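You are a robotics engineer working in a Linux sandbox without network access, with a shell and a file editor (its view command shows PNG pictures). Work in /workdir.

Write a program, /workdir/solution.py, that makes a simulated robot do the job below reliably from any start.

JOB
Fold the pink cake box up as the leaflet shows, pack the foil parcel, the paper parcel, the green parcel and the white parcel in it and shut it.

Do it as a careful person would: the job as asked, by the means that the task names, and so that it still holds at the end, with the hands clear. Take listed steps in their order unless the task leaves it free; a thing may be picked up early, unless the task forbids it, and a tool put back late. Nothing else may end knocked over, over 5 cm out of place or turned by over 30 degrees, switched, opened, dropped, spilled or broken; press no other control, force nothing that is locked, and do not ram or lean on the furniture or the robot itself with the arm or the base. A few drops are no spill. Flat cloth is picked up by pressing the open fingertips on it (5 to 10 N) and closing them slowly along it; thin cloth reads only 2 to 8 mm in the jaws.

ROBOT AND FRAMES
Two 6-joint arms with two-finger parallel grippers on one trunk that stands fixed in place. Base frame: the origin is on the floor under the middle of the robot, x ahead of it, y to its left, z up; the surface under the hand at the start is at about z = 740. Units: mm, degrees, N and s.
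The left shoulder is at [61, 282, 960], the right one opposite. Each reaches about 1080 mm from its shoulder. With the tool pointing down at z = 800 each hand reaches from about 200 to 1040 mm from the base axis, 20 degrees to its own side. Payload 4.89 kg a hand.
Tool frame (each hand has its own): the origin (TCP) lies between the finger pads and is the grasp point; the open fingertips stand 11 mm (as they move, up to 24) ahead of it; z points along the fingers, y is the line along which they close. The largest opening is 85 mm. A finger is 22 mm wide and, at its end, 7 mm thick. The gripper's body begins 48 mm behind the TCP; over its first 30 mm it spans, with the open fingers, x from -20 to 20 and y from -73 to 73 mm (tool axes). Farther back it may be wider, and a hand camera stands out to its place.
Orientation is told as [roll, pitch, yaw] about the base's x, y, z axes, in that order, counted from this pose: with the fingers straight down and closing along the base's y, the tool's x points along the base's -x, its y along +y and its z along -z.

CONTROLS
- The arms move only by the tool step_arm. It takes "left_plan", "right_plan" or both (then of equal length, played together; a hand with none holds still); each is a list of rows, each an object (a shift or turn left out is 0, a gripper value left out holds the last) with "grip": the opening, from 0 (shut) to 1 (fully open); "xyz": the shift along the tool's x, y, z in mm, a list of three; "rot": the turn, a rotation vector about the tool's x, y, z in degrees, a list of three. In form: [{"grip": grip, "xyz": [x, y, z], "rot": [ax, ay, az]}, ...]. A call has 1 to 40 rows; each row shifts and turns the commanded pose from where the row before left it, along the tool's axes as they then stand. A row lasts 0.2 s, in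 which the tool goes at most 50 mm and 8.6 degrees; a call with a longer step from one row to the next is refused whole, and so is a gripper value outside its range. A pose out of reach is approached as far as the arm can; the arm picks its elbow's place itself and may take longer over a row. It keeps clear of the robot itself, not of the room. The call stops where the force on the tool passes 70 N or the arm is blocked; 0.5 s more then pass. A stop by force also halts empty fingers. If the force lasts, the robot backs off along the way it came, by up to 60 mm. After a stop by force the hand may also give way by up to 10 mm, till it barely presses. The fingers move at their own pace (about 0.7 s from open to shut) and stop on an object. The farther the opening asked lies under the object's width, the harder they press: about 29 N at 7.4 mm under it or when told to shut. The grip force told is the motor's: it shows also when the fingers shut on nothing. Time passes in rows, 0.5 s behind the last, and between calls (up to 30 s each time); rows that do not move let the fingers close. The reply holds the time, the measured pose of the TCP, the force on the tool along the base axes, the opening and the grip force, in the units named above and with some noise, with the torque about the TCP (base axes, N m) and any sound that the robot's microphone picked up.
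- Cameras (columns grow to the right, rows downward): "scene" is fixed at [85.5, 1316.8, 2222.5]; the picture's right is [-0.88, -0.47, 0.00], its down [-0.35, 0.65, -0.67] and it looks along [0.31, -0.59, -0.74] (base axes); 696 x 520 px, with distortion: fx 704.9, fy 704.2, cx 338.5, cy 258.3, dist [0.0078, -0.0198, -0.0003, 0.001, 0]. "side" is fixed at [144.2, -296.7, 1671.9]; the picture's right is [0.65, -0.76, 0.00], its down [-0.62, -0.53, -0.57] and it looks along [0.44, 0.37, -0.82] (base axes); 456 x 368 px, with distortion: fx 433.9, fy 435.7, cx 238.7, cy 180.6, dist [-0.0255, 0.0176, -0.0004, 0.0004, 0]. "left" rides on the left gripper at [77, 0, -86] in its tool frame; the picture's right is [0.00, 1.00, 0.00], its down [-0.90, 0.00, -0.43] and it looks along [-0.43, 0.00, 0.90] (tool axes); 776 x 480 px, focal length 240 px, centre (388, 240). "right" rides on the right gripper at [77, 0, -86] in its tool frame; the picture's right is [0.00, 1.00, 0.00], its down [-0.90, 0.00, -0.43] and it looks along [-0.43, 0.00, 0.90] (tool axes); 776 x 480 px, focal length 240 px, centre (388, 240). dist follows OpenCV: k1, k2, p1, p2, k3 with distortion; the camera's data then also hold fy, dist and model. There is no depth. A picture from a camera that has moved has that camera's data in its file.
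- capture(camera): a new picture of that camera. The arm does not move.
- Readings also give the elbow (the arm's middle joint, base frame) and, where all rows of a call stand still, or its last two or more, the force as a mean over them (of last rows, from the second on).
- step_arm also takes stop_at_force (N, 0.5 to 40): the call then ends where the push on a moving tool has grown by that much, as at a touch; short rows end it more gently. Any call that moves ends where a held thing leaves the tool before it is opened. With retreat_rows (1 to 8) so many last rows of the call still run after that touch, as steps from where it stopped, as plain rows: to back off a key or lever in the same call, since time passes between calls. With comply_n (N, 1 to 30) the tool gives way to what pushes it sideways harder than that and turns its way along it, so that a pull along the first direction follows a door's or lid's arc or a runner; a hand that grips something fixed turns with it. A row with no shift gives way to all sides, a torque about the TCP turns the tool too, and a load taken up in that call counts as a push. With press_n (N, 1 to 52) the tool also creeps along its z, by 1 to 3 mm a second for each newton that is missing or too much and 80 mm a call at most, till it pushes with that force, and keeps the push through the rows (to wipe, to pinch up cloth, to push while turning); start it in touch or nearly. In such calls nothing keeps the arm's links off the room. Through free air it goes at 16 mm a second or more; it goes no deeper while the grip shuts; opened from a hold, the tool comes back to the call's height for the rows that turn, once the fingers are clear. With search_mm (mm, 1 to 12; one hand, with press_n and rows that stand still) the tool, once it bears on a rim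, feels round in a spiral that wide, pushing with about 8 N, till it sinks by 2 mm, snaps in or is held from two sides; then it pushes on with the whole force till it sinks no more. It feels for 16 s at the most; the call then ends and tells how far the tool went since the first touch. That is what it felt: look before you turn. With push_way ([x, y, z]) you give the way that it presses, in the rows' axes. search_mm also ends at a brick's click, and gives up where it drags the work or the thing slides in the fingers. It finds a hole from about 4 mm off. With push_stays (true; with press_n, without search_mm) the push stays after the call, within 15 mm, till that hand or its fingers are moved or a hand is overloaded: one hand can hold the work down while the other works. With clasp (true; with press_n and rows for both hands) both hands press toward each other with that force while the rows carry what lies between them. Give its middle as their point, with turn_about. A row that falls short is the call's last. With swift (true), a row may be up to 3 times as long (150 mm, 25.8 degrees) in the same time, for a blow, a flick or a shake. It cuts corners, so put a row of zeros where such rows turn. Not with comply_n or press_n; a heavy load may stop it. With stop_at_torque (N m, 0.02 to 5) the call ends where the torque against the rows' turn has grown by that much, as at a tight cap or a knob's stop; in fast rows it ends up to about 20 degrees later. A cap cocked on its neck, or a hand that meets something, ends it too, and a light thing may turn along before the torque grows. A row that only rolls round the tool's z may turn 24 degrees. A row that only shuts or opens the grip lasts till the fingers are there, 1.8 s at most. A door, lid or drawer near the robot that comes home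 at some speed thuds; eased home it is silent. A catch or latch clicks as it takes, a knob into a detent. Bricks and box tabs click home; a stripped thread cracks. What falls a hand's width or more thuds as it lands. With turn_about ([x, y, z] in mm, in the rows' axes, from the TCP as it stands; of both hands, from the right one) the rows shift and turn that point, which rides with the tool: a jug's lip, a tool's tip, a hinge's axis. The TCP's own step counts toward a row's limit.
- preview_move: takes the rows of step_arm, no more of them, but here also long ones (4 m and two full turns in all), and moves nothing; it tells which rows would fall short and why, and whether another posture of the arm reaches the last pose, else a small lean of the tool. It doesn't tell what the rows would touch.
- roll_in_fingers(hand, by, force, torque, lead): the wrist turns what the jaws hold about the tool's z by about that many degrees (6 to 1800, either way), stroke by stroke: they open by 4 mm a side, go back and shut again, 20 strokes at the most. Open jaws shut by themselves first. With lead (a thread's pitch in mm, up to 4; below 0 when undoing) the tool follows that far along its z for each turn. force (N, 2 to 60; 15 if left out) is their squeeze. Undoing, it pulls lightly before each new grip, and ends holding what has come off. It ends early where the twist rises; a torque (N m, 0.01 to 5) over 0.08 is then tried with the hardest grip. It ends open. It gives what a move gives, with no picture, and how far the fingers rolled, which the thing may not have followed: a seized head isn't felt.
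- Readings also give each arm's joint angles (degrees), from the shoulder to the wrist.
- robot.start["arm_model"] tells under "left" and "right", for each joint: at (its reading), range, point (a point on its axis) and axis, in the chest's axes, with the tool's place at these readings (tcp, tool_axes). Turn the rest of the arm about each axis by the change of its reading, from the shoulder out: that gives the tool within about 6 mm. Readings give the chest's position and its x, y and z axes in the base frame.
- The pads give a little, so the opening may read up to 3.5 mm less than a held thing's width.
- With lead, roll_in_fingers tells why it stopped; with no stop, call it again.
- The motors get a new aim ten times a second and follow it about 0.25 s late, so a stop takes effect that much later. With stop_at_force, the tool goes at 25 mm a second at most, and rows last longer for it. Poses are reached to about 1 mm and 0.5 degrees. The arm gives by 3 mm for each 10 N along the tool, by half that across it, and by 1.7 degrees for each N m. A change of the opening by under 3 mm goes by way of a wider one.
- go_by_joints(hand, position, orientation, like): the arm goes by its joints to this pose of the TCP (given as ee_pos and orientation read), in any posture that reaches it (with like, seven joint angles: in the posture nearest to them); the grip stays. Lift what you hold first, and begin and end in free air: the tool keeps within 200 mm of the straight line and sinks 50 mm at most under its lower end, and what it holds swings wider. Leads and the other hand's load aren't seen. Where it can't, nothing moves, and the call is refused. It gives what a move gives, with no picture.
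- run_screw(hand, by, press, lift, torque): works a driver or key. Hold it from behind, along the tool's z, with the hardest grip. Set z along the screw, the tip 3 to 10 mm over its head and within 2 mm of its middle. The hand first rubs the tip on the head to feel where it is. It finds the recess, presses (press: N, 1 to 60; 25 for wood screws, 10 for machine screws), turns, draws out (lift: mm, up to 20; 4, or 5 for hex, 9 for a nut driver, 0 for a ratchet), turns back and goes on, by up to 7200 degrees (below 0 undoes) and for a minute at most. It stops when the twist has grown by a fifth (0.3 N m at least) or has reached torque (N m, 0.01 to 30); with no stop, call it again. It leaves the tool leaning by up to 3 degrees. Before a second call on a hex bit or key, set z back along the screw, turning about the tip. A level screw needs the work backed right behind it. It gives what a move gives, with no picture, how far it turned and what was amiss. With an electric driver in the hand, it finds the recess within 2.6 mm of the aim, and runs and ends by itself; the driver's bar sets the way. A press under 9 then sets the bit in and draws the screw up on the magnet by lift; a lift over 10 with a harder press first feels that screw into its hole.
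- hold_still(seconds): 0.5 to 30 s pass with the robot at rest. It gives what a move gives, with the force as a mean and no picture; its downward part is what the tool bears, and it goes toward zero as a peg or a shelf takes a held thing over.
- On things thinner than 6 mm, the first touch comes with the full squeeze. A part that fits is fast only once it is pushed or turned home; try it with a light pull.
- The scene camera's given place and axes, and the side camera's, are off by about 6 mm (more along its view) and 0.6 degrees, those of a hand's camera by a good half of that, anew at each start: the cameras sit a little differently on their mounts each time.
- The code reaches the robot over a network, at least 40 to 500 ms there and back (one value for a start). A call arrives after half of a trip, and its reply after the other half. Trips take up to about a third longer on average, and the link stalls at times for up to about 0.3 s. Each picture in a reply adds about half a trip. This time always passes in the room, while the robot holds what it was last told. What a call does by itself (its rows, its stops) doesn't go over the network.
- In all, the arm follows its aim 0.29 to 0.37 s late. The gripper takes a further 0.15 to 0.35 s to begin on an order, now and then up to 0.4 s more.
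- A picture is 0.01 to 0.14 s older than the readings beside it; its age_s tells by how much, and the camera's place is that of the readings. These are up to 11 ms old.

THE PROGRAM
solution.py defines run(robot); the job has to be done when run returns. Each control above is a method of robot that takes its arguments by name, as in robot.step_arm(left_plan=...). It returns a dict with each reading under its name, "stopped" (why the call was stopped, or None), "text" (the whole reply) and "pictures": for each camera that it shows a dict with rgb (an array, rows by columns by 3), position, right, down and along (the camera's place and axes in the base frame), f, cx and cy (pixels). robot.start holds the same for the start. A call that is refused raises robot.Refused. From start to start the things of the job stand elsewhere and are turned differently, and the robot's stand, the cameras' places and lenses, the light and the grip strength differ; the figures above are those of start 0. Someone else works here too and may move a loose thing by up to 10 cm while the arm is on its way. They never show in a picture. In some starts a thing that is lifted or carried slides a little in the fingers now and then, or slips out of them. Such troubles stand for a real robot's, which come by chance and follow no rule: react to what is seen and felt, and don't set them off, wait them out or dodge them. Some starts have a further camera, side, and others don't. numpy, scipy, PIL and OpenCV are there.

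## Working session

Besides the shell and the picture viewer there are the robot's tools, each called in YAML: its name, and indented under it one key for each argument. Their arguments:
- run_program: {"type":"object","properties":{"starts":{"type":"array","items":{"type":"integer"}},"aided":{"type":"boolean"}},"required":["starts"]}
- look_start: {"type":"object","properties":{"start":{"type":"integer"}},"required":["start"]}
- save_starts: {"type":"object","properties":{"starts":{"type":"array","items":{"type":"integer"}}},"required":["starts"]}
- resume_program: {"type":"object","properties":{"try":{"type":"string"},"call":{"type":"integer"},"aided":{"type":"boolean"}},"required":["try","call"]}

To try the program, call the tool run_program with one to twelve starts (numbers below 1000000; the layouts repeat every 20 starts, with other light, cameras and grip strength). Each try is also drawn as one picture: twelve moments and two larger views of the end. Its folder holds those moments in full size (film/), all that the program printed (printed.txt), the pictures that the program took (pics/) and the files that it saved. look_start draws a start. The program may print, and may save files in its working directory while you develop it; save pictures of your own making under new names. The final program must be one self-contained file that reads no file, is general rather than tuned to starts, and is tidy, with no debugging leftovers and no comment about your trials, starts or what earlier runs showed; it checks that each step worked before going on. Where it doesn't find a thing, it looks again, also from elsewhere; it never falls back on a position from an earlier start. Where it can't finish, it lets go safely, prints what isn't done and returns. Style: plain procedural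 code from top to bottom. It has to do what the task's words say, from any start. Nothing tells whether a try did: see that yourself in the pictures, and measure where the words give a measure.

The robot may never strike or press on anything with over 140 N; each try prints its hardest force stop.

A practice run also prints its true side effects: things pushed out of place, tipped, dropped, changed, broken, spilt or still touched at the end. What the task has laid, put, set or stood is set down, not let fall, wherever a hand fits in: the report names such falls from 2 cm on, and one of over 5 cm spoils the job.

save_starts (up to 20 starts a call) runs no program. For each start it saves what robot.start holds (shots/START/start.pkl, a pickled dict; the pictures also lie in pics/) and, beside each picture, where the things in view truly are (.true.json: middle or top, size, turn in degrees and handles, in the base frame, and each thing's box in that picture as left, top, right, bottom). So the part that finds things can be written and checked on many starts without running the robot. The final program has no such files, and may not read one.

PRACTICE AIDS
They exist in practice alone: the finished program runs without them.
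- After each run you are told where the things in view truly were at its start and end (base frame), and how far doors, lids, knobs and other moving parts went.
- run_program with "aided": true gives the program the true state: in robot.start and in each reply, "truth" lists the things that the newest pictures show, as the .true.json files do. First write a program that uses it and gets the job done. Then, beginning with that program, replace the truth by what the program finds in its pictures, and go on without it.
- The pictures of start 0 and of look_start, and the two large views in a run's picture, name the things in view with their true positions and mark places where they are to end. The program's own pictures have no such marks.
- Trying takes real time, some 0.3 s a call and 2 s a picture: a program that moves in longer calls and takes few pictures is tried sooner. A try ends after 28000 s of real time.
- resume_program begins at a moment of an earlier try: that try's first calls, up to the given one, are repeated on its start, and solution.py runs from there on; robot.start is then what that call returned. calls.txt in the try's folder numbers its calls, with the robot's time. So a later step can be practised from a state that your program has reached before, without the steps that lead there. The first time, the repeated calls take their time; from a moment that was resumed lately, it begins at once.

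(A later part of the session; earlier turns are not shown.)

run_program:
  starts: [23,48,1037,61,66,67,70,71,73,75,76,79]
  aided: true

```text
start 23: the program ran to its end; ended at 1457 s after 475 calls; force stops 0; side effects: none; picture: runs/050_start23/film.png
truly, at the start (base frame, mm): pink cake box middle [491.0, 273.0, 741.0], turned -84.0 degrees; foil parcel middle [670.0, -20.0, 754.0], turned 171.0 degrees; pink cake box inside top [495.0, 274.0, 742.0], turned -84.0 degrees; paper parcel middle [662.0, -82.0, 754.0], turned 170.0 degrees; green parcel middle [655.0, -143.0, 754.0], turned 169.0 degrees; white parcel middle [648.0, -205.0, 754.0], turned 168.0 degrees; pink cake box left back ear middle [572.0, 416.0, 741.0], turned to 0.0 degrees (shut 90.0, open 0.0); pink cake box back wall middle [588.0, 284.0, 741.0], turned to -0.0 degrees (shut 90.0, open 0.0); pink cake box left lid wing middle [673.0, 416.0, 741.0], turned to 0.0 degrees (shut 90.0, open 0.0); pink cake box lid middle [684.0, 295.0, 741.0], turned to 0.0 degrees (shut 90.0, open 0.0); pink cake box left outer wall middle [475.0, 411.0, 741.0], turned to 0.0 degrees (shut 90.0, open 0.0); serving tray middle [658.0, -112.0, 745.0], turned 170.0 degrees; pink cake box left wall top middle [472.0, 445.0, 741.0], turned to 0.0 degrees (shut 90.0, open 0.0); pink cake box left inner wall middle [468.0, 478.0, 741.0], turned to 0.0 degrees (shut 90.0, open 0.0); pink cake box tuck flap middle [778.0, 305.0, 741.0], turned to -0.0 degrees (shut 90.0, open 0.0); pink cake box left front ear middle [380.0, 395.0, 741.0], turned to -0.0 degrees (shut 90.0, open 0.0)
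truly, at the end (base frame, mm): pink cake box middle [455.0, 151.0, 741.0], turned -80.0 degrees; pink cake box inside top [459.0, 151.0, 742.0], turned -80.0 degrees; paper parcel middle [473.0, 80.0, 752.0], turned -171.0 degrees; green parcel middle [454.0, 188.0, 752.0], turned -169.0 degrees; white parcel middle [464.0, 131.0, 752.0], turned -170.0 degrees; pink cake box right wall top middle [472.0, 48.0, 805.0], turned to 85.5 degrees (shut 90.0, open 0.0); pink cake box right front ear middle [434.0, 42.0, 774.0], turned to 89.6 degrees (shut 90.0, open 0.0); pink cake box right lid wing middle [470.0, 54.0, 778.0], turned to 89.1 degrees (shut 90.0, open 0.0); pink cake box right outer wall middle [473.0, 46.0, 773.0], turned to 89.6 degrees (shut 90.0, open 0.0); pink cake box right inner wall middle [472.0, 51.0, 774.0], turned to 93.9 degrees (shut 90.0, open 0.0); pink cake box right back ear middle [508.0, 54.0, 771.0], turned to 89.6 degrees (shut 90.0, open 0.0); serving tray middle [658.0, -112.0, 745.0], turned 170.0 degrees; red tea towel middle [458.0, -452.0, 758.0], its own corners [[450.0, -553.0, 741.0], [399.0, -440.0, 743.0], [418.0, -353.0, 745.0], [564.0, -444.0, 741.0]], 21% lying open; pink cake box lid middle [455.0, 150.0, 803.0], turned to 90.6 degrees (shut 90.0, open 0.0)
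truly, parts that move: pink cake box left back ear turns from 90 (shut) to 0 (open) degrees: 0 at the start, -27.2 to 140.8 on the way, 89.6 at the end; pink cake box back wall turns from 90 (shut) to 0 (open) degrees: -0 at the start, -0.1 to 155.5 on the way, 91.2 at the end; pink cake box left lid wing turns from 90 (shut) to 0 (open) degrees: 0 at the start, 0 to 147.8 on the way, 89.1 at the end; pink cake box lid turns from 90 (shut) to 0 (open) degrees: 0 at the start, -53.9 to 90.6 on the way, 90.6 at the end; pink cake box left outer wall turns from 90 (shut) to 0 (open) degrees: 0 at the start, -0.1 to 90.4 on the way, 89.6 at the end; pink cake box left wall top turns from 90 (shut) to 0 (open) degrees: 0 at the start, -0.6 to 88.8 on the way, 84 at the end; pink cake box left inner wall turns from 90 (shut) to 0 (open) degrees: 0 at the start, 0 to 130.6 on the way, 95.1 at the end; pink cake box tuck flap turns from 90 (shut) to 0 (open) degrees: -0 at the start, -13.5 to 111.3 on the way, 88.9 at the end
While trying to pack the paper parcel: the fingers came down on something
The box is folded, packed and shut.

start 48: the program ran to its end; ended at 1508 s after 465 calls; force stops 0; side effects: none; picture: runs/050_start48/film.png
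truly, at the start (base frame, mm): pink cake box middle [494.0, 174.0, 741.0], turned -88.0 degrees; foil parcel middle [523.0, -333.0, 754.0], turned -21.0 degrees; pink cake box inside top [498.0, 174.0, 742.0], turned -88.0 degrees; paper parcel middle [544.0, -274.0, 754.0], turned -22.0 degrees; green parcel middle [564.0, -215.0, 754.0], turned -23.0 degrees; white parcel middle [584.0, -157.0, 754.0], turned -24.0 degrees; serving tray middle [554.0, -245.0, 745.0], turned -22.0 degrees; blue dish cloth middle [640.0, -547.0, 759.0], its own corners [[735.0, -608.0, 743.0], [688.0, -516.0, 742.0], [603.0, -456.0, 741.0], [599.0, -658.0, 742.0]], 26% lying open; pink cake box back wall middle [592.0, 178.0, 741.0], turned to -0.0 degrees (shut 90.0, open 0.0); pink cake box left outer wall middle [489.0, 312.0, 741.0], turned to 0.0 degrees (shut 90.0, open 0.0); red tea towel middle [408.0, -552.0, 758.0], its own corners [[400.0, -653.0, 741.0], [349.0, -539.0, 743.0], [368.0, -453.0, 745.0], [514.0, -544.0, 741.0]], 21% lying open; pink cake box left back ear middle [585.0, 311.0, 741.0], turned to 0.0 degrees (shut 90.0, open 0.0); pink cake box front wall middle [396.0, 170.0, 741.0], turned to 0.0 degrees (shut 90.0, open 0.0); pink cake box left wall top middle [488.0, 346.0, 741.0], turned to 0.0 degrees (shut 90.0, open 0.0); pink cake box right outer wall middle [499.0, 36.0, 741.0], turned to 0.0 degrees (shut 90.0, open 0.0); pink cake box lid middle [689.0, 181.0, 741.0], turned to 0.0 degrees (shut 90.0, open 0.0)
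truly, at the end (base frame, mm): pink cake box middle [456.0, 156.0, 741.0], turned -81.0 degrees; foil parcel middle [448.0, 229.0, 752.0], turned 10.0 degrees; pink cake box inside top [460.0, 157.0, 742.0], turned -81.0 degrees; paper parcel middle [471.0, 85.0, 752.0], turned 8.0 degrees; green parcel middle [454.0, 194.0, 752.0], turned 10.0 degrees; white parcel middle [463.0, 138.0, 752.0], turned 9.0 degrees; pink cake box right wall top middle [472.0, 54.0, 805.0], turned to 85.0 degrees (shut 90.0, open 0.0); serving tray middle [554.0, -245.0, 745.0], turned -22.0 degrees; pink cake box right front ear middle [434.0, 48.0, 774.0], turned to 89.6 degrees (shut 90.0, open 0.0); pink cake box right outer wall middle [473.0, 51.0, 773.0], turned to 89.6 degrees (shut 90.0, open 0.0); pink cake box right lid wing middle [470.0, 59.0, 778.0], turned to 89.2 degrees (shut 90.0, open 0.0); pink cake box right inner wall middle [472.0, 56.0, 774.0], turned to 94.4 degrees (shut 90.0, open 0.0); pink cake box right back ear middle [508.0, 59.0, 771.0], turned to 89.6 degrees (shut 90.0, open 0.0)
truly, parts that move: pink cake box back wall turns from 90 (shut) to 0 (open) degrees: -0 at the start, -0.1 to 157 on the way, 91.2 at the end; pink cake box left outer wall turns from 90 (shut) to 0 (open) degrees: 0 at the start, -0.1 to 90.4 on the way, 89.6 at the end; pink cake box left back ear turns from 90 (shut) to 0 (open) degrees: 0 at the start, -30.8 to 138.6 on the way, 89.6 at the end; pink cake box front wall turns from 90 (shut) to 0 (open) degrees: 0 at the start, 0 to 149 on the way, 84.8 at the end; pink cake box left wall top turns from 90 (shut) to 0 (open) degrees: 0 at the start, -0.5 to 89 on the way, 84.5 at the end; pink cake box right outer wall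 turns from 90 (shut) to 0 (open) degrees: 0 at the start, -0.1 to 90.4 on the way, 89.6 at the end; pink cake box lid turns from 90 (shut) to 0 (open) degrees: 0 at the start, -55.7 to 90.6 on the way, 90.6 at the end; pink cake box right wall top turns from 90 (shut) to 0 (open) degrees: 0 at the start, -0.5 to 91.2 on the way, 85 at the end
The box is folded, packed and shut.

start 1037: the program ran to its end; ended at 1508 s after 481 calls; force stops 0; side effects: none; picture: runs/050_start1037/film.png
truly, at the start (base frame, mm): pink cake box middle [409.0, 170.0, 741.0], turned -107.0 degrees; foil parcel middle [410.0, -280.0, 754.0], turned -52.0 degrees; pink cake box inside top [413.0, 169.0, 742.0], turned -107.0 degrees; paper parcel middle [458.0, -241.0, 754.0], turned -53.0 degrees; green parcel middle [506.0, -201.0, 754.0], turned -54.0 degrees; white parcel middle [554.0, -162.0, 754.0], turned -55.0 degrees; pink cake box left lid wing middle [632.0, 231.0, 741.0], turned to 0.0 degrees (shut 90.0, open 0.0); pink cake box left back ear middle [539.0, 270.0, 741.0], turned to 0.0 degrees (shut 90.0, open 0.0); pink cake box lid middle [596.0, 115.0, 741.0], turned to 0.0 degrees (shut 90.0, open 0.0); pink cake box back wall middle [503.0, 142.0, 741.0], turned to -0.0 degrees (shut 90.0, open 0.0); serving tray middle [482.0, -221.0, 745.0], turned -53.0 degrees; pink cake box left outer wall middle [448.0, 302.0, 741.0], turned to 0.0 degrees (shut 90.0, open 0.0); pink cake box tuck flap middle [686.0, 88.0, 741.0], turned to -0.0 degrees (shut 90.0, open 0.0); pink cake box left wall top middle [458.0, 335.0, 741.0], turned to 0.0 degrees (shut 90.0, open 0.0); pink cake box left inner wall middle [467.0, 368.0, 741.0], turned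 to 0.0 degrees (shut 90.0, open 0.0); blue dish cloth middle [640.0, -597.0, 759.0], its own corners [[735.0, -658.0, 743.0], [688.0, -566.0, 742.0], [603.0, -506.0, 741.0], [599.0, -708.0, 742.0]], 26% lying open
truly, at the end (base frame, mm): pink cake box middle [454.0, 171.0, 741.0], turned -78.0 degrees; foil parcel middle [437.0, 245.0, 752.0], turned 14.0 degrees; pink cake box inside top [458.0, 172.0, 742.0], turned -78.0 degrees; paper parcel middle [472.0, 102.0, 752.0], turned 12.0 degrees; green parcel middle [446.0, 210.0, 752.0], turned 14.0 degrees; white parcel middle [461.0, 155.0, 752.0], turned 13.0 degrees; serving tray middle [482.0, -221.0, 745.0], turned -53.0 degrees; pink cake box right wall top middle [476.0, 70.0, 805.0], turned to 85.6 degrees (shut 90.0, open 0.0); pink cake box right front ear middle [438.0, 61.0, 774.0], turned to 89.6 degrees (shut 90.0, open 0.0); pink cake box right outer wall middle [477.0, 67.0, 773.0], turned to 89.6 degrees (shut 90.0, open 0.0); pink cake box right lid wing middle [473.0, 75.0, 778.0], turned to 89.1 degrees (shut 90.0, open 0.0); pink cake box right inner wall middle [475.0, 72.0, 774.0], turned to 93.7 degrees (shut 90.0, open 0.0); pink cake box right back ear middle [511.0, 77.0, 771.0], turned to 89.6 degrees (shut 90.0, open 0.0)
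truly, parts that move: pink cake box left lid wing turns from 90 (shut) to 0 (open) degrees: 0 at the start, 0 to 147 on the way, 89.1 at the end; pink cake box left back ear turns from 90 (shut) to 0 (open) degrees: 0 at the start, -30.6 to 139.2 on the way, 89.6 at the end; pink cake box lid turns from 90 (shut) to 0 (open) degrees: 0 at the start, -55.1 to 90.6 on the way, 90.6 at the end; pink cake box back wall turns from 90 (shut) to 0 (open) degrees: -0 at the start, -0.1 to 156.9 on the way, 91.2 at the end; pink cake box left outer wall turns from 90 (shut) to 0 (open) degrees: 0 at the start, -0.1 to 90.4 on the way, 89.6 at the end; pink cake box tuck flap turns from 90 (shut) to 0 (open) degrees: -0 at the start, -12.5 to 114 on the way, 88.9 at the end; pink cake box left wall top turns from 90 (shut) to 0 (open) degrees: 0 at the start, -0.5 to 91.5 on the way, 86.9 at the end; pink cake box left inner wall turns from 90 (shut) to 0 (open) degrees: 0 at the start, 0 to 130.6 on the way, 92.1 at the end
The box is folded, packed and shut.

start 61: the program ran to its end; ended at 1480 s after 433 calls; force stops 0; side effects: cb paper was dropped, not set down; paper parcel was let fall 8 cm into its place; picture: runs/050_start61/film.png
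truly, at the start (base frame, mm): pink cake box middle [466.0, 247.0, 741.0], turned -35.0 degrees; foil parcel middle [748.0, -115.0, 754.0], turned 95.0 degrees; pink cake box inside top [468.0, 251.0, 742.0], turned -35.0 degrees; paper parcel middle [687.0, -122.0, 754.0], turned 94.0 degrees; green parcel middle [625.0, -129.0, 754.0], turned 93.0 degrees; white parcel middle [564.0, -136.0, 754.0], turned 92.0 degrees; pink cake box right lid wing middle [680.0, 337.0, 741.0], turned to 0.0 degrees (shut 90.0, open 0.0); pink cake box right back ear middle [631.0, 249.0, 741.0], turned to 0.0 degrees (shut 90.0, open 0.0); pink cake box lid middle [579.0, 406.0, 741.0], turned to 0.0 degrees (shut 90.0, open 0.0); pink cake box back wall middle [523.0, 327.0, 741.0], turned to -0.0 degrees (shut 90.0, open 0.0); pink cake box right outer wall middle [579.0, 167.0, 741.0], turned to 0.0 degrees (shut 90.0, open 0.0); serving tray middle [656.0, -125.0, 745.0], turned 94.0 degrees; pink cake box tuck flap middle [634.0, 482.0, 741.0], turned to -0.0 degrees (shut 90.0, open 0.0); pink cake box right wall top middle [606.0, 147.0, 741.0], turned to 0.0 degrees (shut 90.0, open 0.0); pink cake box right inner wall middle [634.0, 128.0, 741.0], turned to 0.0 degrees (shut 90.0, open 0.0); pink cake box left lid wing middle [481.0, 479.0, 741.0], turned to 0.0 degrees (shut 90.0, open 0.0)
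truly, at the end (base frame, mm): pink cake box middle [466.0, 156.0, 741.0], turned -79.0 degrees; foil parcel middle [464.0, 189.0, 752.0], turned 11.0 degrees; pink cake box inside top [470.0, 157.0, 742.0], turned -79.0 degrees; paper parcel middle [667.0, -115.0, 754.0], turned 85.0 degrees; green parcel middle [625.0, -129.0, 754.0], turned 93.0 degrees; white parcel middle [564.0, -136.0, 754.0], turned 92.0 degrees; pink cake box right lid wing middle [575.0, 77.0, 873.0], turned to 87.5 degrees (shut 90.0, open 0.0); pink cake box right wall top middle [486.0, 54.0, 805.0], turned to 83.5 degrees (shut 90.0, open 0.0); pink cake box right front ear middle [447.0, 47.0, 774.0], turned to 89.5 degrees (shut 90.0, open 0.0); pink cake box right outer wall middle [486.0, 52.0, 773.0], turned to 89.6 degrees (shut 90.0, open 0.0); pink cake box right inner wall middle [485.0, 57.0, 774.0], turned to 95.9 degrees (shut 90.0, open 0.0); pink cake box right back ear middle [524.0, 62.0, 774.0], turned to 89.5 degrees (shut 90.0, open 0.0); serving tray middle [656.0, -125.0, 745.0], turned 94.0 degrees; pink cake box tuck flap middle [603.0, 182.0, 937.0], turned to 54.8 degrees (shut 90.0, open 0.0)
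truly, parts that move: pink cake box right lid wing turns from 90 (shut) to 0 (open) degrees: 0 at the start, 0 to 146.8 on the way, 87.5 at the end; pink cake box right back ear turns from 90 (shut) to 0 (open) degrees: 0 at the start, -48.8 to 139.4 on the way, 89.5 at the end; pink cake box lid turns from 90 (shut) to 0 (open) degrees: 0 at the start, -54.4 to 1.1 on the way, -31.1 at the end; pink cake box back wall turns from 90 (shut) to 0 (open) degrees: -0 at the start, -0.1 to 155 on the way, 85 at the end; pink cake box right outer wall turns from 90 (shut) to 0 (open) degrees: 0 at the start, -0.5 to 90.4 on the way, 89.6 at the end; pink cake box tuck flap turns from 90 (shut) to 0 (open) degrees: -0 at the start, -12.2 to 114.9 on the way, 54.8 at the end; pink cake box right wall top turns from 90 (shut) to 0 (open) degrees: 0 at the start, -0.6 to 87.6 on the way, 83.5 at the end; pink cake box right inner wall turns from 90 (shut) to 0 (open) degrees: 0 at the start, 0 to 124.1 on the way, 95.9 at the end
While trying to pack the paper parcel: the right hand was stopped: stopped in row 8 (right hand): the held thing left the tool; the commanded pose is now the measured one
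While trying to pack the paper parcel: the fingers came down on something
While trying to pack the paper parcel: the fingers came down on something
While trying to pack the paper parcel: the fingers came down on something
While trying to pack the paper parcel: the fingers came down on something
While trying to pack the paper parcel: the fingers came down on something
Not done, nor what follows it: pack the paper parcel

start 66: the program ran to its end; ended at 1427 s after 462 calls; force stops 0; side effects: none; picture: runs/050_start66/film.png
truly, at the start (base frame, mm): pink cake box middle [550.0, 264.0, 741.0], turned -74.0 degrees; foil parcel middle [712.0, -103.0, 754.0], turned 132.0 degrees; pink cake box inside top [554.0, 265.0, 742.0], turned -74.0 degrees; paper parcel middle [668.0, -146.0, 754.0], turned 131.0 degrees; green parcel middle [623.0, -189.0, 754.0], turned 130.0 degrees; white parcel middle [578.0, -232.0, 754.0], turned 129.0 degrees; blue dish cloth middle [740.0, -497.0, 759.0], its own corners [[835.0, -558.0, 743.0], [788.0, -466.0, 742.0], [703.0, -406.0, 741.0], [699.0, -608.0, 742.0]], 26% lying open; serving tray middle [645.0, -167.0, 745.0], turned 131.0 degrees; pink cake box back wall middle [645.0, 292.0, 741.0], turned to -0.0 degrees (shut 90.0, open 0.0); pink cake box left outer wall middle [512.0, 397.0, 741.0], turned to 0.0 degrees (shut 90.0, open 0.0); pink cake box left back ear middle [606.0, 419.0, 741.0], turned to 0.0 degrees (shut 90.0, open 0.0); red tea towel middle [508.0, -502.0, 758.0], its own corners [[500.0, -603.0, 741.0], [449.0, -489.0, 743.0], [468.0, -403.0, 745.0], [614.0, -494.0, 741.0]], 21% lying open; pink cake box front wall middle [457.0, 237.0, 741.0], turned to 0.0 degrees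 (shut 90.0, open 0.0); pink cake box left wall top middle [502.0, 430.0, 741.0], turned to 0.0 degrees (shut 90.0, open 0.0); pink cake box lid middle [737.0, 319.0, 741.0], turned to 0.0 degrees (shut 90.0, open 0.0); pink cake box left front ear middle [420.0, 365.0, 741.0], turned to -0.0 degrees (shut 90.0, open 0.0)
truly, at the end (base frame, mm): pink cake box middle [460.0, 158.0, 741.0], turned -79.0 degrees; foil parcel middle [447.0, 231.0, 752.0], turned -167.0 degrees; pink cake box inside top [464.0, 158.0, 742.0], turned -79.0 degrees; paper parcel middle [479.0, 88.0, 752.0], turned -169.0 degrees; green parcel middle [455.0, 196.0, 752.0], turned -167.0 degrees; white parcel middle [468.0, 140.0, 752.0], turned -168.0 degrees; pink cake box right wall top middle [480.0, 56.0, 805.0], turned to 85.5 degrees (shut 90.0, open 0.0); pink cake box right front ear middle [442.0, 48.0, 774.0], turned to 89.6 degrees (shut 90.0, open 0.0); pink cake box right lid wing middle [477.0, 61.0, 778.0], turned to 89.1 degrees (shut 90.0, open 0.0); pink cake box right outer wall middle [480.0, 54.0, 773.0], turned to 89.6 degrees (shut 90.0, open 0.0); pink cake box right inner wall middle [479.0, 59.0, 774.0], turned to 93.9 degrees (shut 90.0, open 0.0); serving tray middle [645.0, -167.0, 745.0], turned 131.0 degrees; pink cake box right back ear middle [515.0, 63.0, 771.0], turned to 89.6 degrees (shut 90.0, open 0.0)
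truly, parts that move: pink cake box back wall turns from 90 (shut) to 0 (open) degrees: -0 at the start, -0.1 to 156.7 on the way, 91.2 at the end; pink cake box left outer wall turns from 90 (shut) to 0 (open) degrees: 0 at the start, -0.1 to 90.4 on the way, 89.6 at the end; pink cake box left back ear turns from 90 (shut) to 0 (open) degrees: 0 at the start, -30 to 138.3 on the way, 89.6 at the end; pink cake box front wall turns from 90 (shut) to 0 (open) degrees: 0 at the start, 0 to 149.3 on the way, 84.9 at the end; pink cake box left wall top turns from 90 (shut) to 0 (open) degrees: 0 at the start, -0.6 to 88.6 on the way, 84.3 at the end; pink cake box lid turns from 90 (shut) to 0 (open) degrees: 0 at the start, -55.3 to 90.6 on the way, 90.6 at the end; pink cake box left front ear turns from 90 (shut) to 0 (open) degrees: -0 at the start, -20.3 to 141.1 on the way, 89.6 at the end; pink cake box left inner wall turns from 90 (shut) to 0 (open) degrees: 0 at the start, 0 to 131.2 on the way, 94.9 at the end
The box is folded, packed and shut.

start 67: the program ran to its end; ended at 1437 s after 466 calls; force stops 0; side effects: none; picture: runs/050_start67/film.png
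truly, at the start (base frame, mm): pink cake box middle [567.0, 245.0, 741.0], turned 8.0 degrees; foil parcel middle [554.0, -30.0, 754.0], turned 179.0 degrees; pink cake box inside top [566.0, 249.0, 742.0], turned 8.0 degrees; paper parcel middle [555.0, -92.0, 754.0], turned 178.0 degrees; green parcel middle [556.0, -154.0, 754.0], turned 177.0 degrees; white parcel middle [558.0, -216.0, 754.0], turned 176.0 degrees; serving tray middle [555.0, -123.0, 745.0], turned 178.0 degrees; blue dish cloth middle [640.0, -398.0, 759.0], its own corners [[735.0, -459.0, 743.0], [688.0, -367.0, 742.0], [603.0, -307.0, 741.0], [598.0, -508.0, 742.0]], 26% lying open; pink cake box left outer wall middle [430.0, 225.0, 741.0], turned to 0.0 degrees (shut 90.0, open 0.0); pink cake box left back ear middle [421.0, 321.0, 741.0], turned to 0.0 degrees (shut 90.0, open 0.0); pink cake box back wall middle [552.0, 342.0, 741.0], turned to -0.0 degrees (shut 90.0, open 0.0); pink cake box left wall top middle [396.0, 220.0, 741.0], turned to 0.0 degrees (shut 90.0, open 0.0); pink cake box left front ear middle [449.0, 130.0, 741.0], turned to -0.0 degrees (shut 90.0, open 0.0); pink cake box front wall middle [581.0, 149.0, 741.0], turned to 0.0 degrees (shut 90.0, open 0.0); pink cake box left inner wall middle [363.0, 215.0, 741.0], turned to 0.0 degrees (shut 90.0, open 0.0); pink cake box left lid wing middle [417.0, 423.0, 741.0], turned to 0.0 degrees (shut 90.0, open 0.0)
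truly, at the end (base frame, mm): pink cake box middle [454.0, 153.0, 741.0], turned -79.0 degrees; foil parcel middle [441.0, 225.0, 752.0], turned -167.0 degrees; pink cake box inside top [458.0, 154.0, 742.0], turned -79.0 degrees; paper parcel middle [470.0, 81.0, 752.0], turned -169.0 degrees; green parcel middle [447.0, 189.0, 752.0], turned -167.0 degrees; white parcel middle [460.0, 133.0, 752.0], turned -168.0 degrees; pink cake box right wall top middle [474.0, 51.0, 805.0], turned to 84.9 degrees (shut 90.0, open 0.0); serving tray middle [555.0, -123.0, 745.0], turned 178.0 degrees; pink cake box right front ear middle [435.0, 44.0, 774.0], turned to 89.6 degrees (shut 90.0, open 0.0); pink cake box right lid wing middle [471.0, 57.0, 778.0], turned to 89.1 degrees (shut 90.0, open 0.0); pink cake box right outer wall middle [474.0, 49.0, 773.0], turned to 89.6 degrees (shut 90.0, open 0.0); pink cake box right inner wall middle [473.0, 54.0, 774.0], turned to 94.4 degrees (shut 90.0, open 0.0); red tea towel middle [408.0, -402.0, 758.0], its own corners [[400.0, -503.0, 741.0], [349.0, -390.0, 743.0], [368.0, -303.0, 745.0], [514.0, -394.0, 741.0]], 21% lying open; pink cake box right back ear middle [509.0, 58.0, 771.0], turned to 89.6 degrees (shut 90.0, open 0.0); pink cake box lid middle [454.0, 153.0, 803.0], turned to 90.6 degrees (shut 90.0, open 0.0); cake box leaflet middle [795.0, 615.0, 873.0], turned -74.0 degrees
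truly, parts that move: pink cake box left outer wall turns from 90 (shut) to 0 (open) degrees: 0 at the start, -0.1 to 90.4 on the way, 89.5 at the end; pink cake box left back ear turns from 90 (shut) to 0 (open) degrees: 0 at the start, -31.9 to 138.5 on the way, 89.6 at the end; pink cake box back wall turns from 90 (shut) to 0 (open) degrees: -0 at the start, -0.1 to 157.5 on the way, 91.2 at the end; pink cake box left wall top turns from 90 (shut) to 0 (open) degrees: 0 at the start, -0.7 to 92.2 on the way, 88 at the end; pink cake box left front ear turns from 90 (shut) to 0 (open) degrees: -0 at the start, -18.1 to 141.7 on the way, 89.6 at the end; pink cake box front wall turns from 90 (shut) to 0 (open) degrees: 0 at the start, 0 to 148.5 on the way, 84.9 at the end; pink cake box left inner wall turns from 90 (shut) to 0 (open) degrees: 0 at the start, 0 to 130.3 on the way, 91.2 at the end; pink cake box left lid wing turns from 90 (shut) to 0 (open) degrees: 0 at the start, 0 to 147.4 on the way, 89.1 at the end
The box is folded, packed and shut.

start 70: the program ran to its end; ended at 1461 s after 476 calls; force stops 0; side effects: none; picture: runs/050_start70/film.png
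truly, at the start (base frame, mm): pink cake box middle [551.0, 244.0, 741.0], turned 35.0 degrees; foil parcel middle [584.0, -204.0, 754.0], turned -6.0 degrees; pink cake box inside top [549.0, 247.0, 742.0], turned 35.0 degrees; paper parcel middle [589.0, -142.0, 754.0], turned -7.0 degrees; green parcel middle [593.0, -80.0, 754.0], turned -8.0 degrees; white parcel middle [598.0, -19.0, 754.0], turned -9.0 degrees; serving tray middle [591.0, -111.0, 745.0], turned -7.0 degrees; pink cake box back wall middle [495.0, 324.0, 741.0], turned to -0.0 degrees (shut 90.0, open 0.0); pink cake box left back ear middle [387.0, 247.0, 741.0], turned to 0.0 degrees (shut 90.0, open 0.0); blue dish cloth middle [640.0, -397.0, 759.0], its own corners [[735.0, -458.0, 743.0], [688.0, -366.0, 742.0], [603.0, -306.0, 741.0], [598.0, -508.0, 742.0]], 26% lying open; pink cake box lid middle [440.0, 404.0, 741.0], turned to 0.0 degrees (shut 90.0, open 0.0); pink cake box left outer wall middle [438.0, 165.0, 741.0], turned to 0.0 degrees (shut 90.0, open 0.0); pink cake box left lid wing middle [338.0, 336.0, 741.0], turned to 0.0 degrees (shut 90.0, open 0.0); pink cake box left wall top middle [409.0, 145.0, 741.0], turned to 0.0 degrees (shut 90.0, open 0.0); pink cake box right back ear middle [605.0, 399.0, 741.0], turned to 0.0 degrees (shut 90.0, open 0.0); pink cake box front wall middle [607.0, 163.0, 741.0], turned to 0.0 degrees (shut 90.0, open 0.0)
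truly, at the end (base frame, mm): pink cake box middle [453.0, 147.0, 741.0], turned -77.0 degrees; foil parcel middle [443.0, 219.0, 752.0], turned 14.0 degrees; pink cake box inside top [457.0, 148.0, 742.0], turned -77.0 degrees; paper parcel middle [475.0, 75.0, 752.0], turned 11.0 degrees; green parcel middle [450.0, 185.0, 752.0], turned 14.0 degrees; white parcel middle [464.0, 129.0, 752.0], turned 13.0 degrees; pink cake box right wall top middle [476.0, 46.0, 805.0], turned to 82.4 degrees (shut 90.0, open 0.0); pink cake box right front ear middle [438.0, 37.0, 774.0], turned to 89.6 degrees (shut 90.0, open 0.0); serving tray middle [591.0, -111.0, 745.0], turned -7.0 degrees; pink cake box right lid wing middle [473.0, 52.0, 778.0], turned to 90.2 degrees (shut 90.0, open 0.0); pink cake box right outer wall middle [476.0, 43.0, 773.0], turned to 89.6 degrees (shut 90.0, open 0.0); pink cake box right inner wall middle [475.0, 48.0, 774.0], turned to 97.0 degrees (shut 90.0, open 0.0); red tea towel middle [408.0, -402.0, 758.0], its own corners [[400.0, -503.0, 741.0], [349.0, -389.0, 743.0], [368.0, -303.0, 745.0], [514.0, -394.0, 741.0]], 21% lying open; pink cake box right back ear middle [511.0, 54.0, 771.0], turned to 89.6 degrees (shut 90.0, open 0.0); cake box leaflet middle [781.0, 691.0, 873.0], turned -88.0 degrees; pink cake box lid middle [453.0, 147.0, 803.0], turned to 90.6 degrees (shut 90.0, open 0.0)
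truly, parts that move: pink cake box back wall turns from 90 (shut) to 0 (open) degrees: -0 at the start, -0.1 to 155.7 on the way, 91.2 at the end; pink cake box left back ear turns from 90 (shut) to 0 (open) degrees: 0 at the start, -27.6 to 139.9 on the way, 89.6 at the end; pink cake box lid turns from 90 (shut) to 0 (open) degrees: 0 at the start, -54.8 to 90.6 on the way, 90.6 at the end; pink cake box left outer wall turns from 90 (shut) to 0 (open) degrees: 0 at the start, -0.1 to 90.4 on the way, 89.5 at the end; pink cake box left lid wing turns from 90 (shut) to 0 (open) degrees: 0 at the start, 0 to 151 on the way, 90 at the end; pink cake box left wall top turns from 90 (shut) to 0 (open) degrees: 0 at the start, -0.6 to 90.7 on the way, 86.7 at the end; pink cake box right back ear turns from 90 (shut) to 0 (open) degrees: 0 at the start, -51.4 to 139.5 on the way, 89.6 at the end; pink cake box front wall turns from 90 (shut) to 0 (open) degrees: 0 at the start, 0 to 148.9 on the way, 85.1 at the end
While trying to pack the white parcel: the right hand was stopped: stopped in row 4 (right hand): the held thing left the tool; the commanded pose is now the measured one
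The box is folded, packed and shut.

start 71: the program ran to its end; ended at 1459 s after 479 calls; force stops 0; side effects: none; picture: runs/050_start71/film.png
truly, at the start (base frame, mm): pink cake box middle [482.0, 299.0, 741.0], turned -103.0 degrees; foil parcel middle [565.0, -64.0, 754.0], turned 171.0 degrees; pink cake box inside top [486.0, 298.0, 742.0], turned -103.0 degrees; paper parcel middle [557.0, -126.0, 754.0], turned 170.0 degrees; green parcel middle [549.0, -187.0, 754.0], turned 169.0 degrees; white parcel middle [541.0, -249.0, 754.0], turned 168.0 degrees; pink cake box right back ear middle [547.0, 148.0, 741.0], turned to 0.0 degrees (shut 90.0, open 0.0); pink cake box right outer wall middle [452.0, 164.0, 741.0], turned to 0.0 degrees (shut 90.0, open 0.0); pink cake box back wall middle [578.0, 277.0, 741.0], turned to -0.0 degrees (shut 90.0, open 0.0); pink cake box right wall top middle [444.0, 130.0, 741.0], turned to 0.0 degrees (shut 90.0, open 0.0); pink cake box right inner wall middle [437.0, 97.0, 741.0], turned to 0.0 degrees (shut 90.0, open 0.0); pink cake box right lid wing middle [648.0, 137.0, 741.0], turned to 0.0 degrees (shut 90.0, open 0.0); pink cake box lid middle [672.0, 256.0, 741.0], turned to 0.0 degrees (shut 90.0, open 0.0); pink cake box right front ear middle [359.0, 190.0, 741.0], turned to -0.0 degrees (shut 90.0, open 0.0); pink cake box front wall middle [386.0, 320.0, 741.0], turned to 0.0 degrees (shut 90.0, open 0.0); pink cake box left back ear middle [605.0, 408.0, 741.0], turned to 0.0 degrees (shut 90.0, open 0.0)
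truly, at the end (base frame, mm): pink cake box middle [451.0, 152.0, 741.0], turned -77.0 degrees; foil parcel middle [431.0, 223.0, 752.0], turned -164.0 degrees; pink cake box inside top [455.0, 153.0, 742.0], turned -77.0 degrees; paper parcel middle [469.0, 80.0, 752.0], turned -169.0 degrees; green parcel middle [441.0, 189.0, 752.0], turned -164.0 degrees; white parcel middle [457.0, 132.0, 752.0], turned -167.0 degrees; serving tray middle [552.0, -156.0, 745.0], turned 170.0 degrees; pink cake box right wall top middle [475.0, 51.0, 805.0], turned to 82.8 degrees (shut 90.0, open 0.0); pink cake box right front ear middle [438.0, 42.0, 774.0], turned to 89.6 degrees (shut 90.0, open 0.0); pink cake box right lid wing middle [473.0, 57.0, 778.0], turned to 89.1 degrees (shut 90.0, open 0.0); pink cake box right outer wall middle [476.0, 49.0, 773.0], turned to 89.6 degrees (shut 90.0, open 0.0); pink cake box right inner wall middle [475.0, 54.0, 774.0], turned to 96.5 degrees (shut 90.0, open 0.0); pink cake box right back ear middle [510.0, 60.0, 771.0], turned to 89.6 degrees (shut 90.0, open 0.0); red tea towel middle [458.0, -452.0, 758.0], its own corners [[450.0, -553.0, 741.0], [399.0, -440.0, 743.0], [418.0, -353.0, 745.0], [564.0, -444.0, 741.0]], 21% lying open; pink cake box lid middle [451.0, 152.0, 803.0], turned to 90.6 degrees (shut 90.0, open 0.0)
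truly, parts that move: pink cake box right back ear turns from 90 (shut) to 0 (open) degrees: 0 at the start, -55 to 140.1 on the way, 89.6 at the end; pink cake box right outer wall turns from 90 (shut) to 0 (open) degrees: 0 at the start, -0.6 to 90.4 on the way, 89.6 at the end; pink cake box back wall turns from 90 (shut) to 0 (open) degrees: -0 at the start, -0.1 to 156.6 on the way, 91.2 at the end; pink cake box right wall top turns from 90 (shut) to 0 (open) degrees: 0 at the start, -0.6 to 88.8 on the way, 82.8 at the end; pink cake box right inner wall turns from 90 (shut) to 0 (open) degrees: 0 at the start, 0 to 125.4 on the way, 96.5 at the end; pink cake box right lid wing turns from 90 (shut) to 0 (open) degrees: 0 at the start, 0 to 144.5 on the way, 89.1 at the end; pink cake box lid turns from 90 (shut) to 0 (open) degrees: 0 at the start, -55.2 to 90.6 on the way, 90.6 at the end; pink cake box right front ear turns from 90 (shut) to 0 (open) degrees: -0 at the start, -18.6 to 141.3 on the way, 89.6 at the end
The box is folded, packed and shut.

start 73: the program ran to its end; ended at 1543 s after 507 calls; force stops 0; side effects: none; picture: runs/050_start73/film.png
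truly, at the start (base frame, mm): pink cake box middle [422.0, 107.0, 741.0], turned -124.0 degrees; foil parcel middle [492.0, -184.0, 756.0], turned -96.0 degrees; pink cake box inside top [426.0, 105.0, 742.0], turned -124.0 degrees; paper parcel middle [554.0, -189.0, 756.0], turned -97.0 degrees; green parcel middle [616.0, -193.0, 755.0], turned -98.0 degrees; white parcel middle [678.0, -198.0, 755.0], turned -99.0 degrees; pink cake box left back ear middle [577.0, 163.0, 741.0], turned to -0.0 degrees (shut 90.0, open 0.0); pink cake box left lid wing middle [654.0, 97.0, 741.0], turned to -0.0 degrees (shut 90.0, open 0.0); pink cake box left wall top middle [519.0, 250.0, 741.0], turned to 0.0 degrees (shut 90.0, open 0.0); pink cake box left inner wall middle [538.0, 278.0, 741.0], turned to 0.0 degrees (shut 90.0, open 0.0); pink cake box left outer wall middle [500.0, 221.0, 741.0], turned to -0.0 degrees (shut 90.0, open 0.0); pink cake box back wall middle [503.0, 52.0, 741.0], turned to 0.0 degrees (shut 90.0, open 0.0); pink cake box lid middle [583.0, -3.0, 741.0], turned to -0.1 degrees (shut 90.0, open 0.0); blue dish cloth middle [590.0, -548.0, 759.0], its own corners [[685.0, -609.0, 743.0], [638.0, -517.0, 742.0], [553.0, -457.0, 741.0], [548.0, -658.0, 742.0]], 26% lying open; pink cake box left front ear middle [418.0, 272.0, 741.0], turned to -0.0 degrees (shut 90.0, open 0.0); pink cake box tuck flap middle [661.0, -55.0, 741.0], turned to 0.1 degrees (shut 90.0, open 0.0)
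truly, at the end (base frame, mm): pink cake box middle [453.0, 150.0, 741.0], turned -79.0 degrees; foil parcel middle [440.0, 221.0, 752.0], turned -167.0 degrees; pink cake box inside top [457.0, 151.0, 742.0], turned -79.0 degrees; paper parcel middle [471.0, 78.0, 752.0], turned -170.0 degrees; green parcel middle [450.0, 187.0, 752.0], turned -167.0 degrees; white parcel middle [461.0, 131.0, 752.0], turned -168.0 degrees; pink cake box right wall top middle [473.0, 49.0, 805.0], turned to 85.1 degrees (shut 90.0, open 0.0); serving tray middle [585.0, -191.0, 745.0], turned -97.0 degrees; pink cake box right front ear middle [435.0, 41.0, 774.0], turned to 89.6 degrees (shut 90.0, open 0.0); pink cake box right lid wing middle [471.0, 54.0, 778.0], turned to 89.1 degrees (shut 90.0, open 0.0); pink cake box right outer wall middle [474.0, 47.0, 773.0], turned to 89.6 degrees (shut 90.0, open 0.0); pink cake box right inner wall middle [473.0, 52.0, 774.0], turned to 94.2 degrees (shut 90.0, open 0.0); pink cake box right back ear middle [508.0, 56.0, 771.0], turned to 89.6 degrees (shut 90.0, open 0.0); pink cake box lid middle [453.0, 150.0, 803.0], turned to 90.6 degrees (shut 90.0, open 0.0)
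truly, parts that move: pink cake box left back ear turns from 90 (shut) to 0 (open) degrees: -0 at the start, -29.8 to 138.2 on the way, 89.6 at the end; pink cake box left lid wing turns from 90 (shut) to 0 (open) degrees: -0 at the start, -0 to 150.2 on the way, 89.7 at the end; pink cake box left wall top turns from 90 (shut) to 0 (open) degrees: 0 at the start, -0.7 to 91.5 on the way, 87.2 at the end; pink cake box left inner wall turns from 90 (shut) to 0 (open) degrees: 0 at the start, 0 to 131.1 on the way, 92 at the end; pink cake box left outer wall turns from 90 (shut) to 0 (open) degrees: -0 at the start, -0.1 to 90.4 on the way, 89.5 at the end; pink cake box back wall turns from 90 (shut) to 0 (open) degrees: 0 at the start, -0.1 to 156.5 on the way, 91.2 at the end; pink cake box lid turns from 90 (shut) to 0 (open) degrees: -0.1 at the start, -54.4 to 90.6 on the way, 90.6 at the end; pink cake box left front ear turns from 90 (shut) to 0 (open) degrees: -0 at the start, -19.1 to 141.9 on the way, 89.5 at the end
While trying to pack the white parcel: the fingers came down on something
The box is folded, packed and shut.

start 75: the program ran to its end; ended at 1528 s after 506 calls; force stops 0; side effects: none; picture: runs/050_start75/film.png
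truly, at the start (base frame, mm): pink cake box middle [450.0, 220.0, 741.0], turned -111.0 degrees; foil parcel middle [384.0, -255.0, 754.0], turned -13.0 degrees; pink cake box inside top [453.0, 219.0, 742.0], turned -111.0 degrees; paper parcel middle [396.0, -195.0, 754.0], turned -14.0 degrees; green parcel middle [407.0, -134.0, 754.0], turned -15.0 degrees; white parcel middle [419.0, -73.0, 754.0], turned -16.0 degrees; pink cake box left lid wing middle [677.0, 264.0, 741.0], turned to 0.0 degrees (shut 90.0, open 0.0); pink cake box left back ear middle [587.0, 310.0, 741.0], turned to 0.0 degrees (shut 90.0, open 0.0); serving tray middle [402.0, -164.0, 745.0], turned -14.0 degrees; blue dish cloth middle [590.0, -448.0, 759.0], its own corners [[685.0, -509.0, 743.0], [638.0, -417.0, 742.0], [553.0, -357.0, 741.0], [548.0, -558.0, 742.0]], 26% lying open; pink cake box left wall top middle [511.0, 381.0, 741.0], turned to 0.0 degrees (shut 90.0, open 0.0); pink cake box left outer wall middle [499.0, 349.0, 741.0], turned to 0.0 degrees (shut 90.0, open 0.0); pink cake box lid middle [632.0, 151.0, 741.0], turned to 0.0 degrees (shut 90.0, open 0.0); pink cake box left inner wall middle [523.0, 413.0, 741.0], turned to 0.0 degrees (shut 90.0, open 0.0); pink cake box back wall middle [541.0, 185.0, 741.0], turned to -0.0 degrees (shut 90.0, open 0.0); red tea towel middle [358.0, -452.0, 758.0], its own corners [[350.0, -553.0, 741.0], [299.0, -440.0, 743.0], [318.0, -353.0, 745.0], [464.0, -444.0, 741.0]], 21% lying open
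truly, at the end (base frame, mm): pink cake box middle [473.0, 153.0, 741.0], turned -79.0 degrees; pink cake box inside top [477.0, 154.0, 742.0], turned -79.0 degrees; paper parcel middle [491.0, 77.0, 752.0], turned 10.0 degrees; green parcel middle [473.0, 190.0, 752.0], turned 14.0 degrees; white parcel middle [482.0, 132.0, 752.0], turned 11.0 degrees; serving tray middle [402.0, -164.0, 745.0], turned -14.0 degrees; pink cake box right wall top middle [493.0, 51.0, 805.0], turned to 83.1 degrees (shut 90.0, open 0.0); pink cake box right front ear middle [455.0, 44.0, 774.0], turned to 89.6 degrees (shut 90.0, open 0.0); cake box leaflet middle [736.0, 631.0, 873.0], turned -82.0 degrees; pink cake box right lid wing middle [491.0, 57.0, 778.0], turned to 89.6 degrees (shut 90.0, open 0.0); pink cake box right outer wall middle [494.0, 49.0, 773.0], turned to 89.6 degrees (shut 90.0, open 0.0); pink cake box right inner wall middle [493.0, 54.0, 774.0], turned to 96.2 degrees (shut 90.0, open 0.0); pink cake box right back ear middle [528.0, 58.0, 771.0], turned to 89.6 degrees (shut 90.0, open 0.0); red tea towel middle [358.0, -452.0, 758.0], its own corners [[350.0, -553.0, 741.0], [299.0, -440.0, 743.0], [318.0, -353.0, 745.0], [464.0, -444.0, 741.0]], 21% lying open; pink cake box lid middle [473.0, 153.0, 803.0], turned to 90.6 degrees (shut 90.0, open 0.0)
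truly, parts that move: pink cake box left lid wing turns from 90 (shut) to 0 (open) degrees: 0 at the start, 0 to 150.2 on the way, 89.6 at the end; pink cake box left back ear turns from 90 (shut) to 0 (open) degrees: 0 at the start, -28.7 to 138.8 on the way, 89.6 at the end; pink cake box left wall top turns from 90 (shut) to 0 (open) degrees: 0 at the start, -0.5 to 91 on the way, 86.6 at the end; pink cake box left outer wall turns from 90 (shut) to 0 (open) degrees: 0 at the start, -0.1 to 90.4 on the way, 89.5 at the end; pink cake box lid turns from 90 (shut) to 0 (open) degrees: 0 at the start, -54 to 90.6 on the way, 90.6 at the end; pink cake box left inner wall turns from 90 (shut) to 0 (open) degrees: 0 at the start, 0 to 131.1 on the way, 92.6 at the end; pink cake box back wall turns from 90 (shut) to 0 (open) degrees: -0 at the start, -0.1 to 156.1 on the way, 91.2 at the end; pink cake box right back ear turns from 90 (shut) to 0 (open) degrees: 0 at the start, -53 to 139.8 on the way, 89.6 at the end
The box is folded, packed and shut.

start 76: the program ran to its end; ended at 1462 s after 463 calls; force stops 0; side effects: none; picture: runs/050_start76/film.png
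truly, at the start (base frame, mm): pink cake box middle [555.0, 188.0, 741.0], turned 13.0 degrees; foil parcel middle [527.0, -174.0, 754.0], turned -78.0 degrees; pink cake box inside top [555.0, 191.0, 742.0], turned 13.0 degrees; paper parcel middle [587.0, -160.0, 754.0], turned -79.0 degrees; green parcel middle [648.0, -145.0, 754.0], turned -80.0 degrees; white parcel middle [708.0, -131.0, 754.0], turned -81.0 degrees; pink cake box right back ear middle [664.0, 311.0, 741.0], turned to 0.0 degrees (shut 90.0, open 0.0); pink cake box right outer wall middle [690.0, 218.0, 741.0], turned to 0.0 degrees (shut 90.0, open 0.0); pink cake box right wall top middle [724.0, 225.0, 741.0], turned to 0.0 degrees (shut 90.0, open 0.0); pink cake box right inner wall middle [757.0, 233.0, 741.0], turned to 0.0 degrees (shut 90.0, open 0.0); pink cake box back wall middle [534.0, 283.0, 741.0], turned to -0.0 degrees (shut 90.0, open 0.0); pink cake box right lid wing middle [631.0, 407.0, 741.0], turned to 0.0 degrees (shut 90.0, open 0.0); pink cake box right front ear middle [706.0, 122.0, 741.0], turned to -0.0 degrees (shut 90.0, open 0.0); serving tray middle [618.0, -153.0, 745.0], turned -79.0 degrees; pink cake box lid middle [513.0, 378.0, 741.0], turned to 0.0 degrees (shut 90.0, open 0.0); blue dish cloth middle [640.0, -498.0, 759.0], its own corners [[735.0, -559.0, 743.0], [688.0, -467.0, 742.0], [603.0, -407.0, 741.0], [598.0, -608.0, 742.0]], 26% lying open
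truly, at the end (base frame, mm): pink cake box middle [456.0, 152.0, 741.0], turned -78.0 degrees; foil parcel middle [445.0, 223.0, 752.0], turned -167.0 degrees; pink cake box inside top [460.0, 153.0, 742.0], turned -78.0 degrees; paper parcel middle [477.0, 80.0, 752.0], turned -169.0 degrees; green parcel middle [455.0, 189.0, 752.0], turned -167.0 degrees; white parcel middle [468.0, 134.0, 752.0], turned -168.0 degrees; pink cake box right wall top middle [477.0, 51.0, 805.0], turned to 81.3 degrees (shut 90.0, open 0.0); pink cake box right front ear middle [438.0, 43.0, 774.0], turned to 89.6 degrees (shut 90.0, open 0.0); serving tray middle [617.0, -153.0, 745.0], turned -79.0 degrees; pink cake box right outer wall middle [477.0, 48.0, 773.0], turned to 89.6 degrees (shut 90.0, open 0.0); pink cake box right lid wing middle [474.0, 56.0, 778.0], turned to 90.0 degrees (shut 90.0, open 0.0); pink cake box right inner wall middle [476.0, 53.0, 774.0], turned to 98.0 degrees (shut 90.0, open 0.0); pink cake box right back ear middle [512.0, 58.0, 771.0], turned to 89.6 degrees (shut 90.0, open 0.0); pink cake box lid middle [456.0, 152.0, 803.0], turned to 90.6 degrees (shut 90.0, open 0.0)
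truly, parts that move: pink cake box right back ear turns from 90 (shut) to 0 (open) degrees: 0 at the start, -52.3 to 138.6 on the way, 89.6 at the end; pink cake box right outer wall turns from 90 (shut) to 0 (open) degrees: 0 at the start, -0.2 to 90.3 on the way, 89.6 at the end; pink cake box right wall top turns from 90 (shut) to 0 (open) degrees: 0 at the start, -0.6 to 87.9 on the way, 81.3 at the end; pink cake box right inner wall turns from 90 (shut) to 0 (open) degrees: 0 at the start, 0 to 125.2 on the way, 98 at the end; pink cake box back wall turns from 90 (shut) to 0 (open) degrees: -0 at the start, -0.1 to 155.9 on the way, 91.2 at the end; pink cake box right lid wing turns from 90 (shut) to 0 (open) degrees: 0 at the start, 0 to 150.9 on the way, 90 at the end; pink cake box right front ear turns from 90 (shut) to 0 (open) degrees: -0 at the start, -19.8 to 142.4 on the way, 89.6 at the end; pink cake box lid turns from 90 (shut) to 0 (open) degrees: 0 at the start, -53.6 to 90.6 on the way, 90.6 at the end
The box is folded, packed and shut.

start 79: the program ran to its end; ended at 1467 s after 476 calls; force stops 1, the hardest at 70 N; side effects: none; picture: runs/050_start79/film.png
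truly, at the start (base frame, mm): pink cake box middle [558.0, 260.0, 741.0], turned -116.0 degrees; foil parcel middle [597.0, -117.0, 754.0], turned -144.0 degrees; pink cake box inside top [561.0, 258.0, 742.0], turned -116.0 degrees; paper parcel middle [635.0, -166.0, 754.0], turned -145.0 degrees; green parcel middle [672.0, -215.0, 754.0], turned -146.0 degrees; white parcel middle [710.0, -265.0, 754.0], turned -148.0 degrees; serving tray middle [653.0, -191.0, 745.0], turned -145.0 degrees; pink cake box left outer wall middle [619.0, 384.0, 741.0], turned to 0.0 degrees (shut 90.0, open 0.0); pink cake box left back ear middle [703.0, 336.0, 741.0], turned to 0.0 degrees (shut 90.0, open 0.0); pink cake box left wall top middle [634.0, 414.0, 741.0], turned to 0.0 degrees (shut 90.0, open 0.0); pink cake box back wall middle [645.0, 216.0, 741.0], turned to -0.0 degrees (shut 90.0, open 0.0); pink cake box left inner wall middle [649.0, 445.0, 741.0], turned to 0.0 degrees (shut 90.0, open 0.0); pink cake box left front ear middle [530.0, 422.0, 741.0], turned to -0.0 degrees (shut 90.0, open 0.0); pink cake box left lid wing middle [788.0, 281.0, 741.0], turned to 0.0 degrees (shut 90.0, open 0.0); pink cake box front wall middle [470.0, 303.0, 741.0], turned to 0.0 degrees (shut 90.0, open 0.0); blue dish cloth middle [740.0, -498.0, 759.0], its own corners [[835.0, -559.0, 743.0], [788.0, -467.0, 742.0], [703.0, -407.0, 741.0], [698.0, -608.0, 742.0]], 26% lying open
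truly, at the end (base frame, mm): pink cake box middle [464.0, 155.0, 741.0], turned -79.0 degrees; foil parcel middle [450.0, 229.0, 752.0], turned -168.0 degrees; pink cake box inside top [468.0, 156.0, 742.0], turned -79.0 degrees; paper parcel middle [481.0, 84.0, 752.0], turned -170.0 degrees; green parcel middle [459.0, 195.0, 752.0], turned -168.0 degrees; white parcel middle [472.0, 136.0, 752.0], turned -169.0 degrees; pink cake box right wall top middle [484.0, 53.0, 805.0], turned to 81.6 degrees (shut 90.0, open 0.0); pink cake box right front ear middle [445.0, 46.0, 774.0], turned to 89.6 degrees (shut 90.0, open 0.0); pink cake box right lid wing middle [481.0, 59.0, 778.0], turned to 89.1 degrees (shut 90.0, open 0.0); pink cake box right outer wall middle [484.0, 51.0, 773.0], turned to 89.6 degrees (shut 90.0, open 0.0); pink cake box right inner wall middle [483.0, 56.0, 774.0], turned to 97.7 degrees (shut 90.0, open 0.0); pink cake box right back ear middle [519.0, 60.0, 771.0], turned to 89.6 degrees (shut 90.0, open 0.0); serving tray middle [653.0, -191.0, 745.0], turned -145.0 degrees
truly, parts that move: pink cake box left outer wall turns from 90 (shut) to 0 (open) degrees: 0 at the start, -0.1 to 90.4 on the way, 89.6 at the end; pink cake box left back ear turns from 90 (shut) to 0 (open) degrees: 0 at the start, -29.7 to 139.1 on the way, 89.6 at the end; pink cake box left wall top turns from 90 (shut) to 0 (open) degrees: 0 at the start, -0.6 to 89.7 on the way, 84.8 at the end; pink cake box back wall turns from 90 (shut) to 0 (open) degrees: -0 at the start, -0.1 to 156.5 on the way, 91.2 at the end; pink cake box left inner wall turns from 90 (shut) to 0 (open) degrees: 0 at the start, 0 to 130.4 on the way, 94.4 at the end; pink cake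 box left front ear turns from 90 (shut) to 0 (open) degrees: -0 at the start, -18.8 to 141.9 on the way, 89.6 at the end; pink cake box left lid wing turns from 90 (shut) to 0 (open) degrees: 0 at the start, 0 to 150.6 on the way, 89.9 at the end; pink cake box front wall turns from 90 (shut) to 0 (open) degrees: 0 at the start, 0 to 148.8 on the way, 84.6 at the end
While trying to fold the back wall: the right hand was stopped: stopped in row 4 (left hand): the force on the tool passed its limit at 70 N (the readings are from after the stop); the commanded pose is now the measured one
The box is folded, packed and shut.
```

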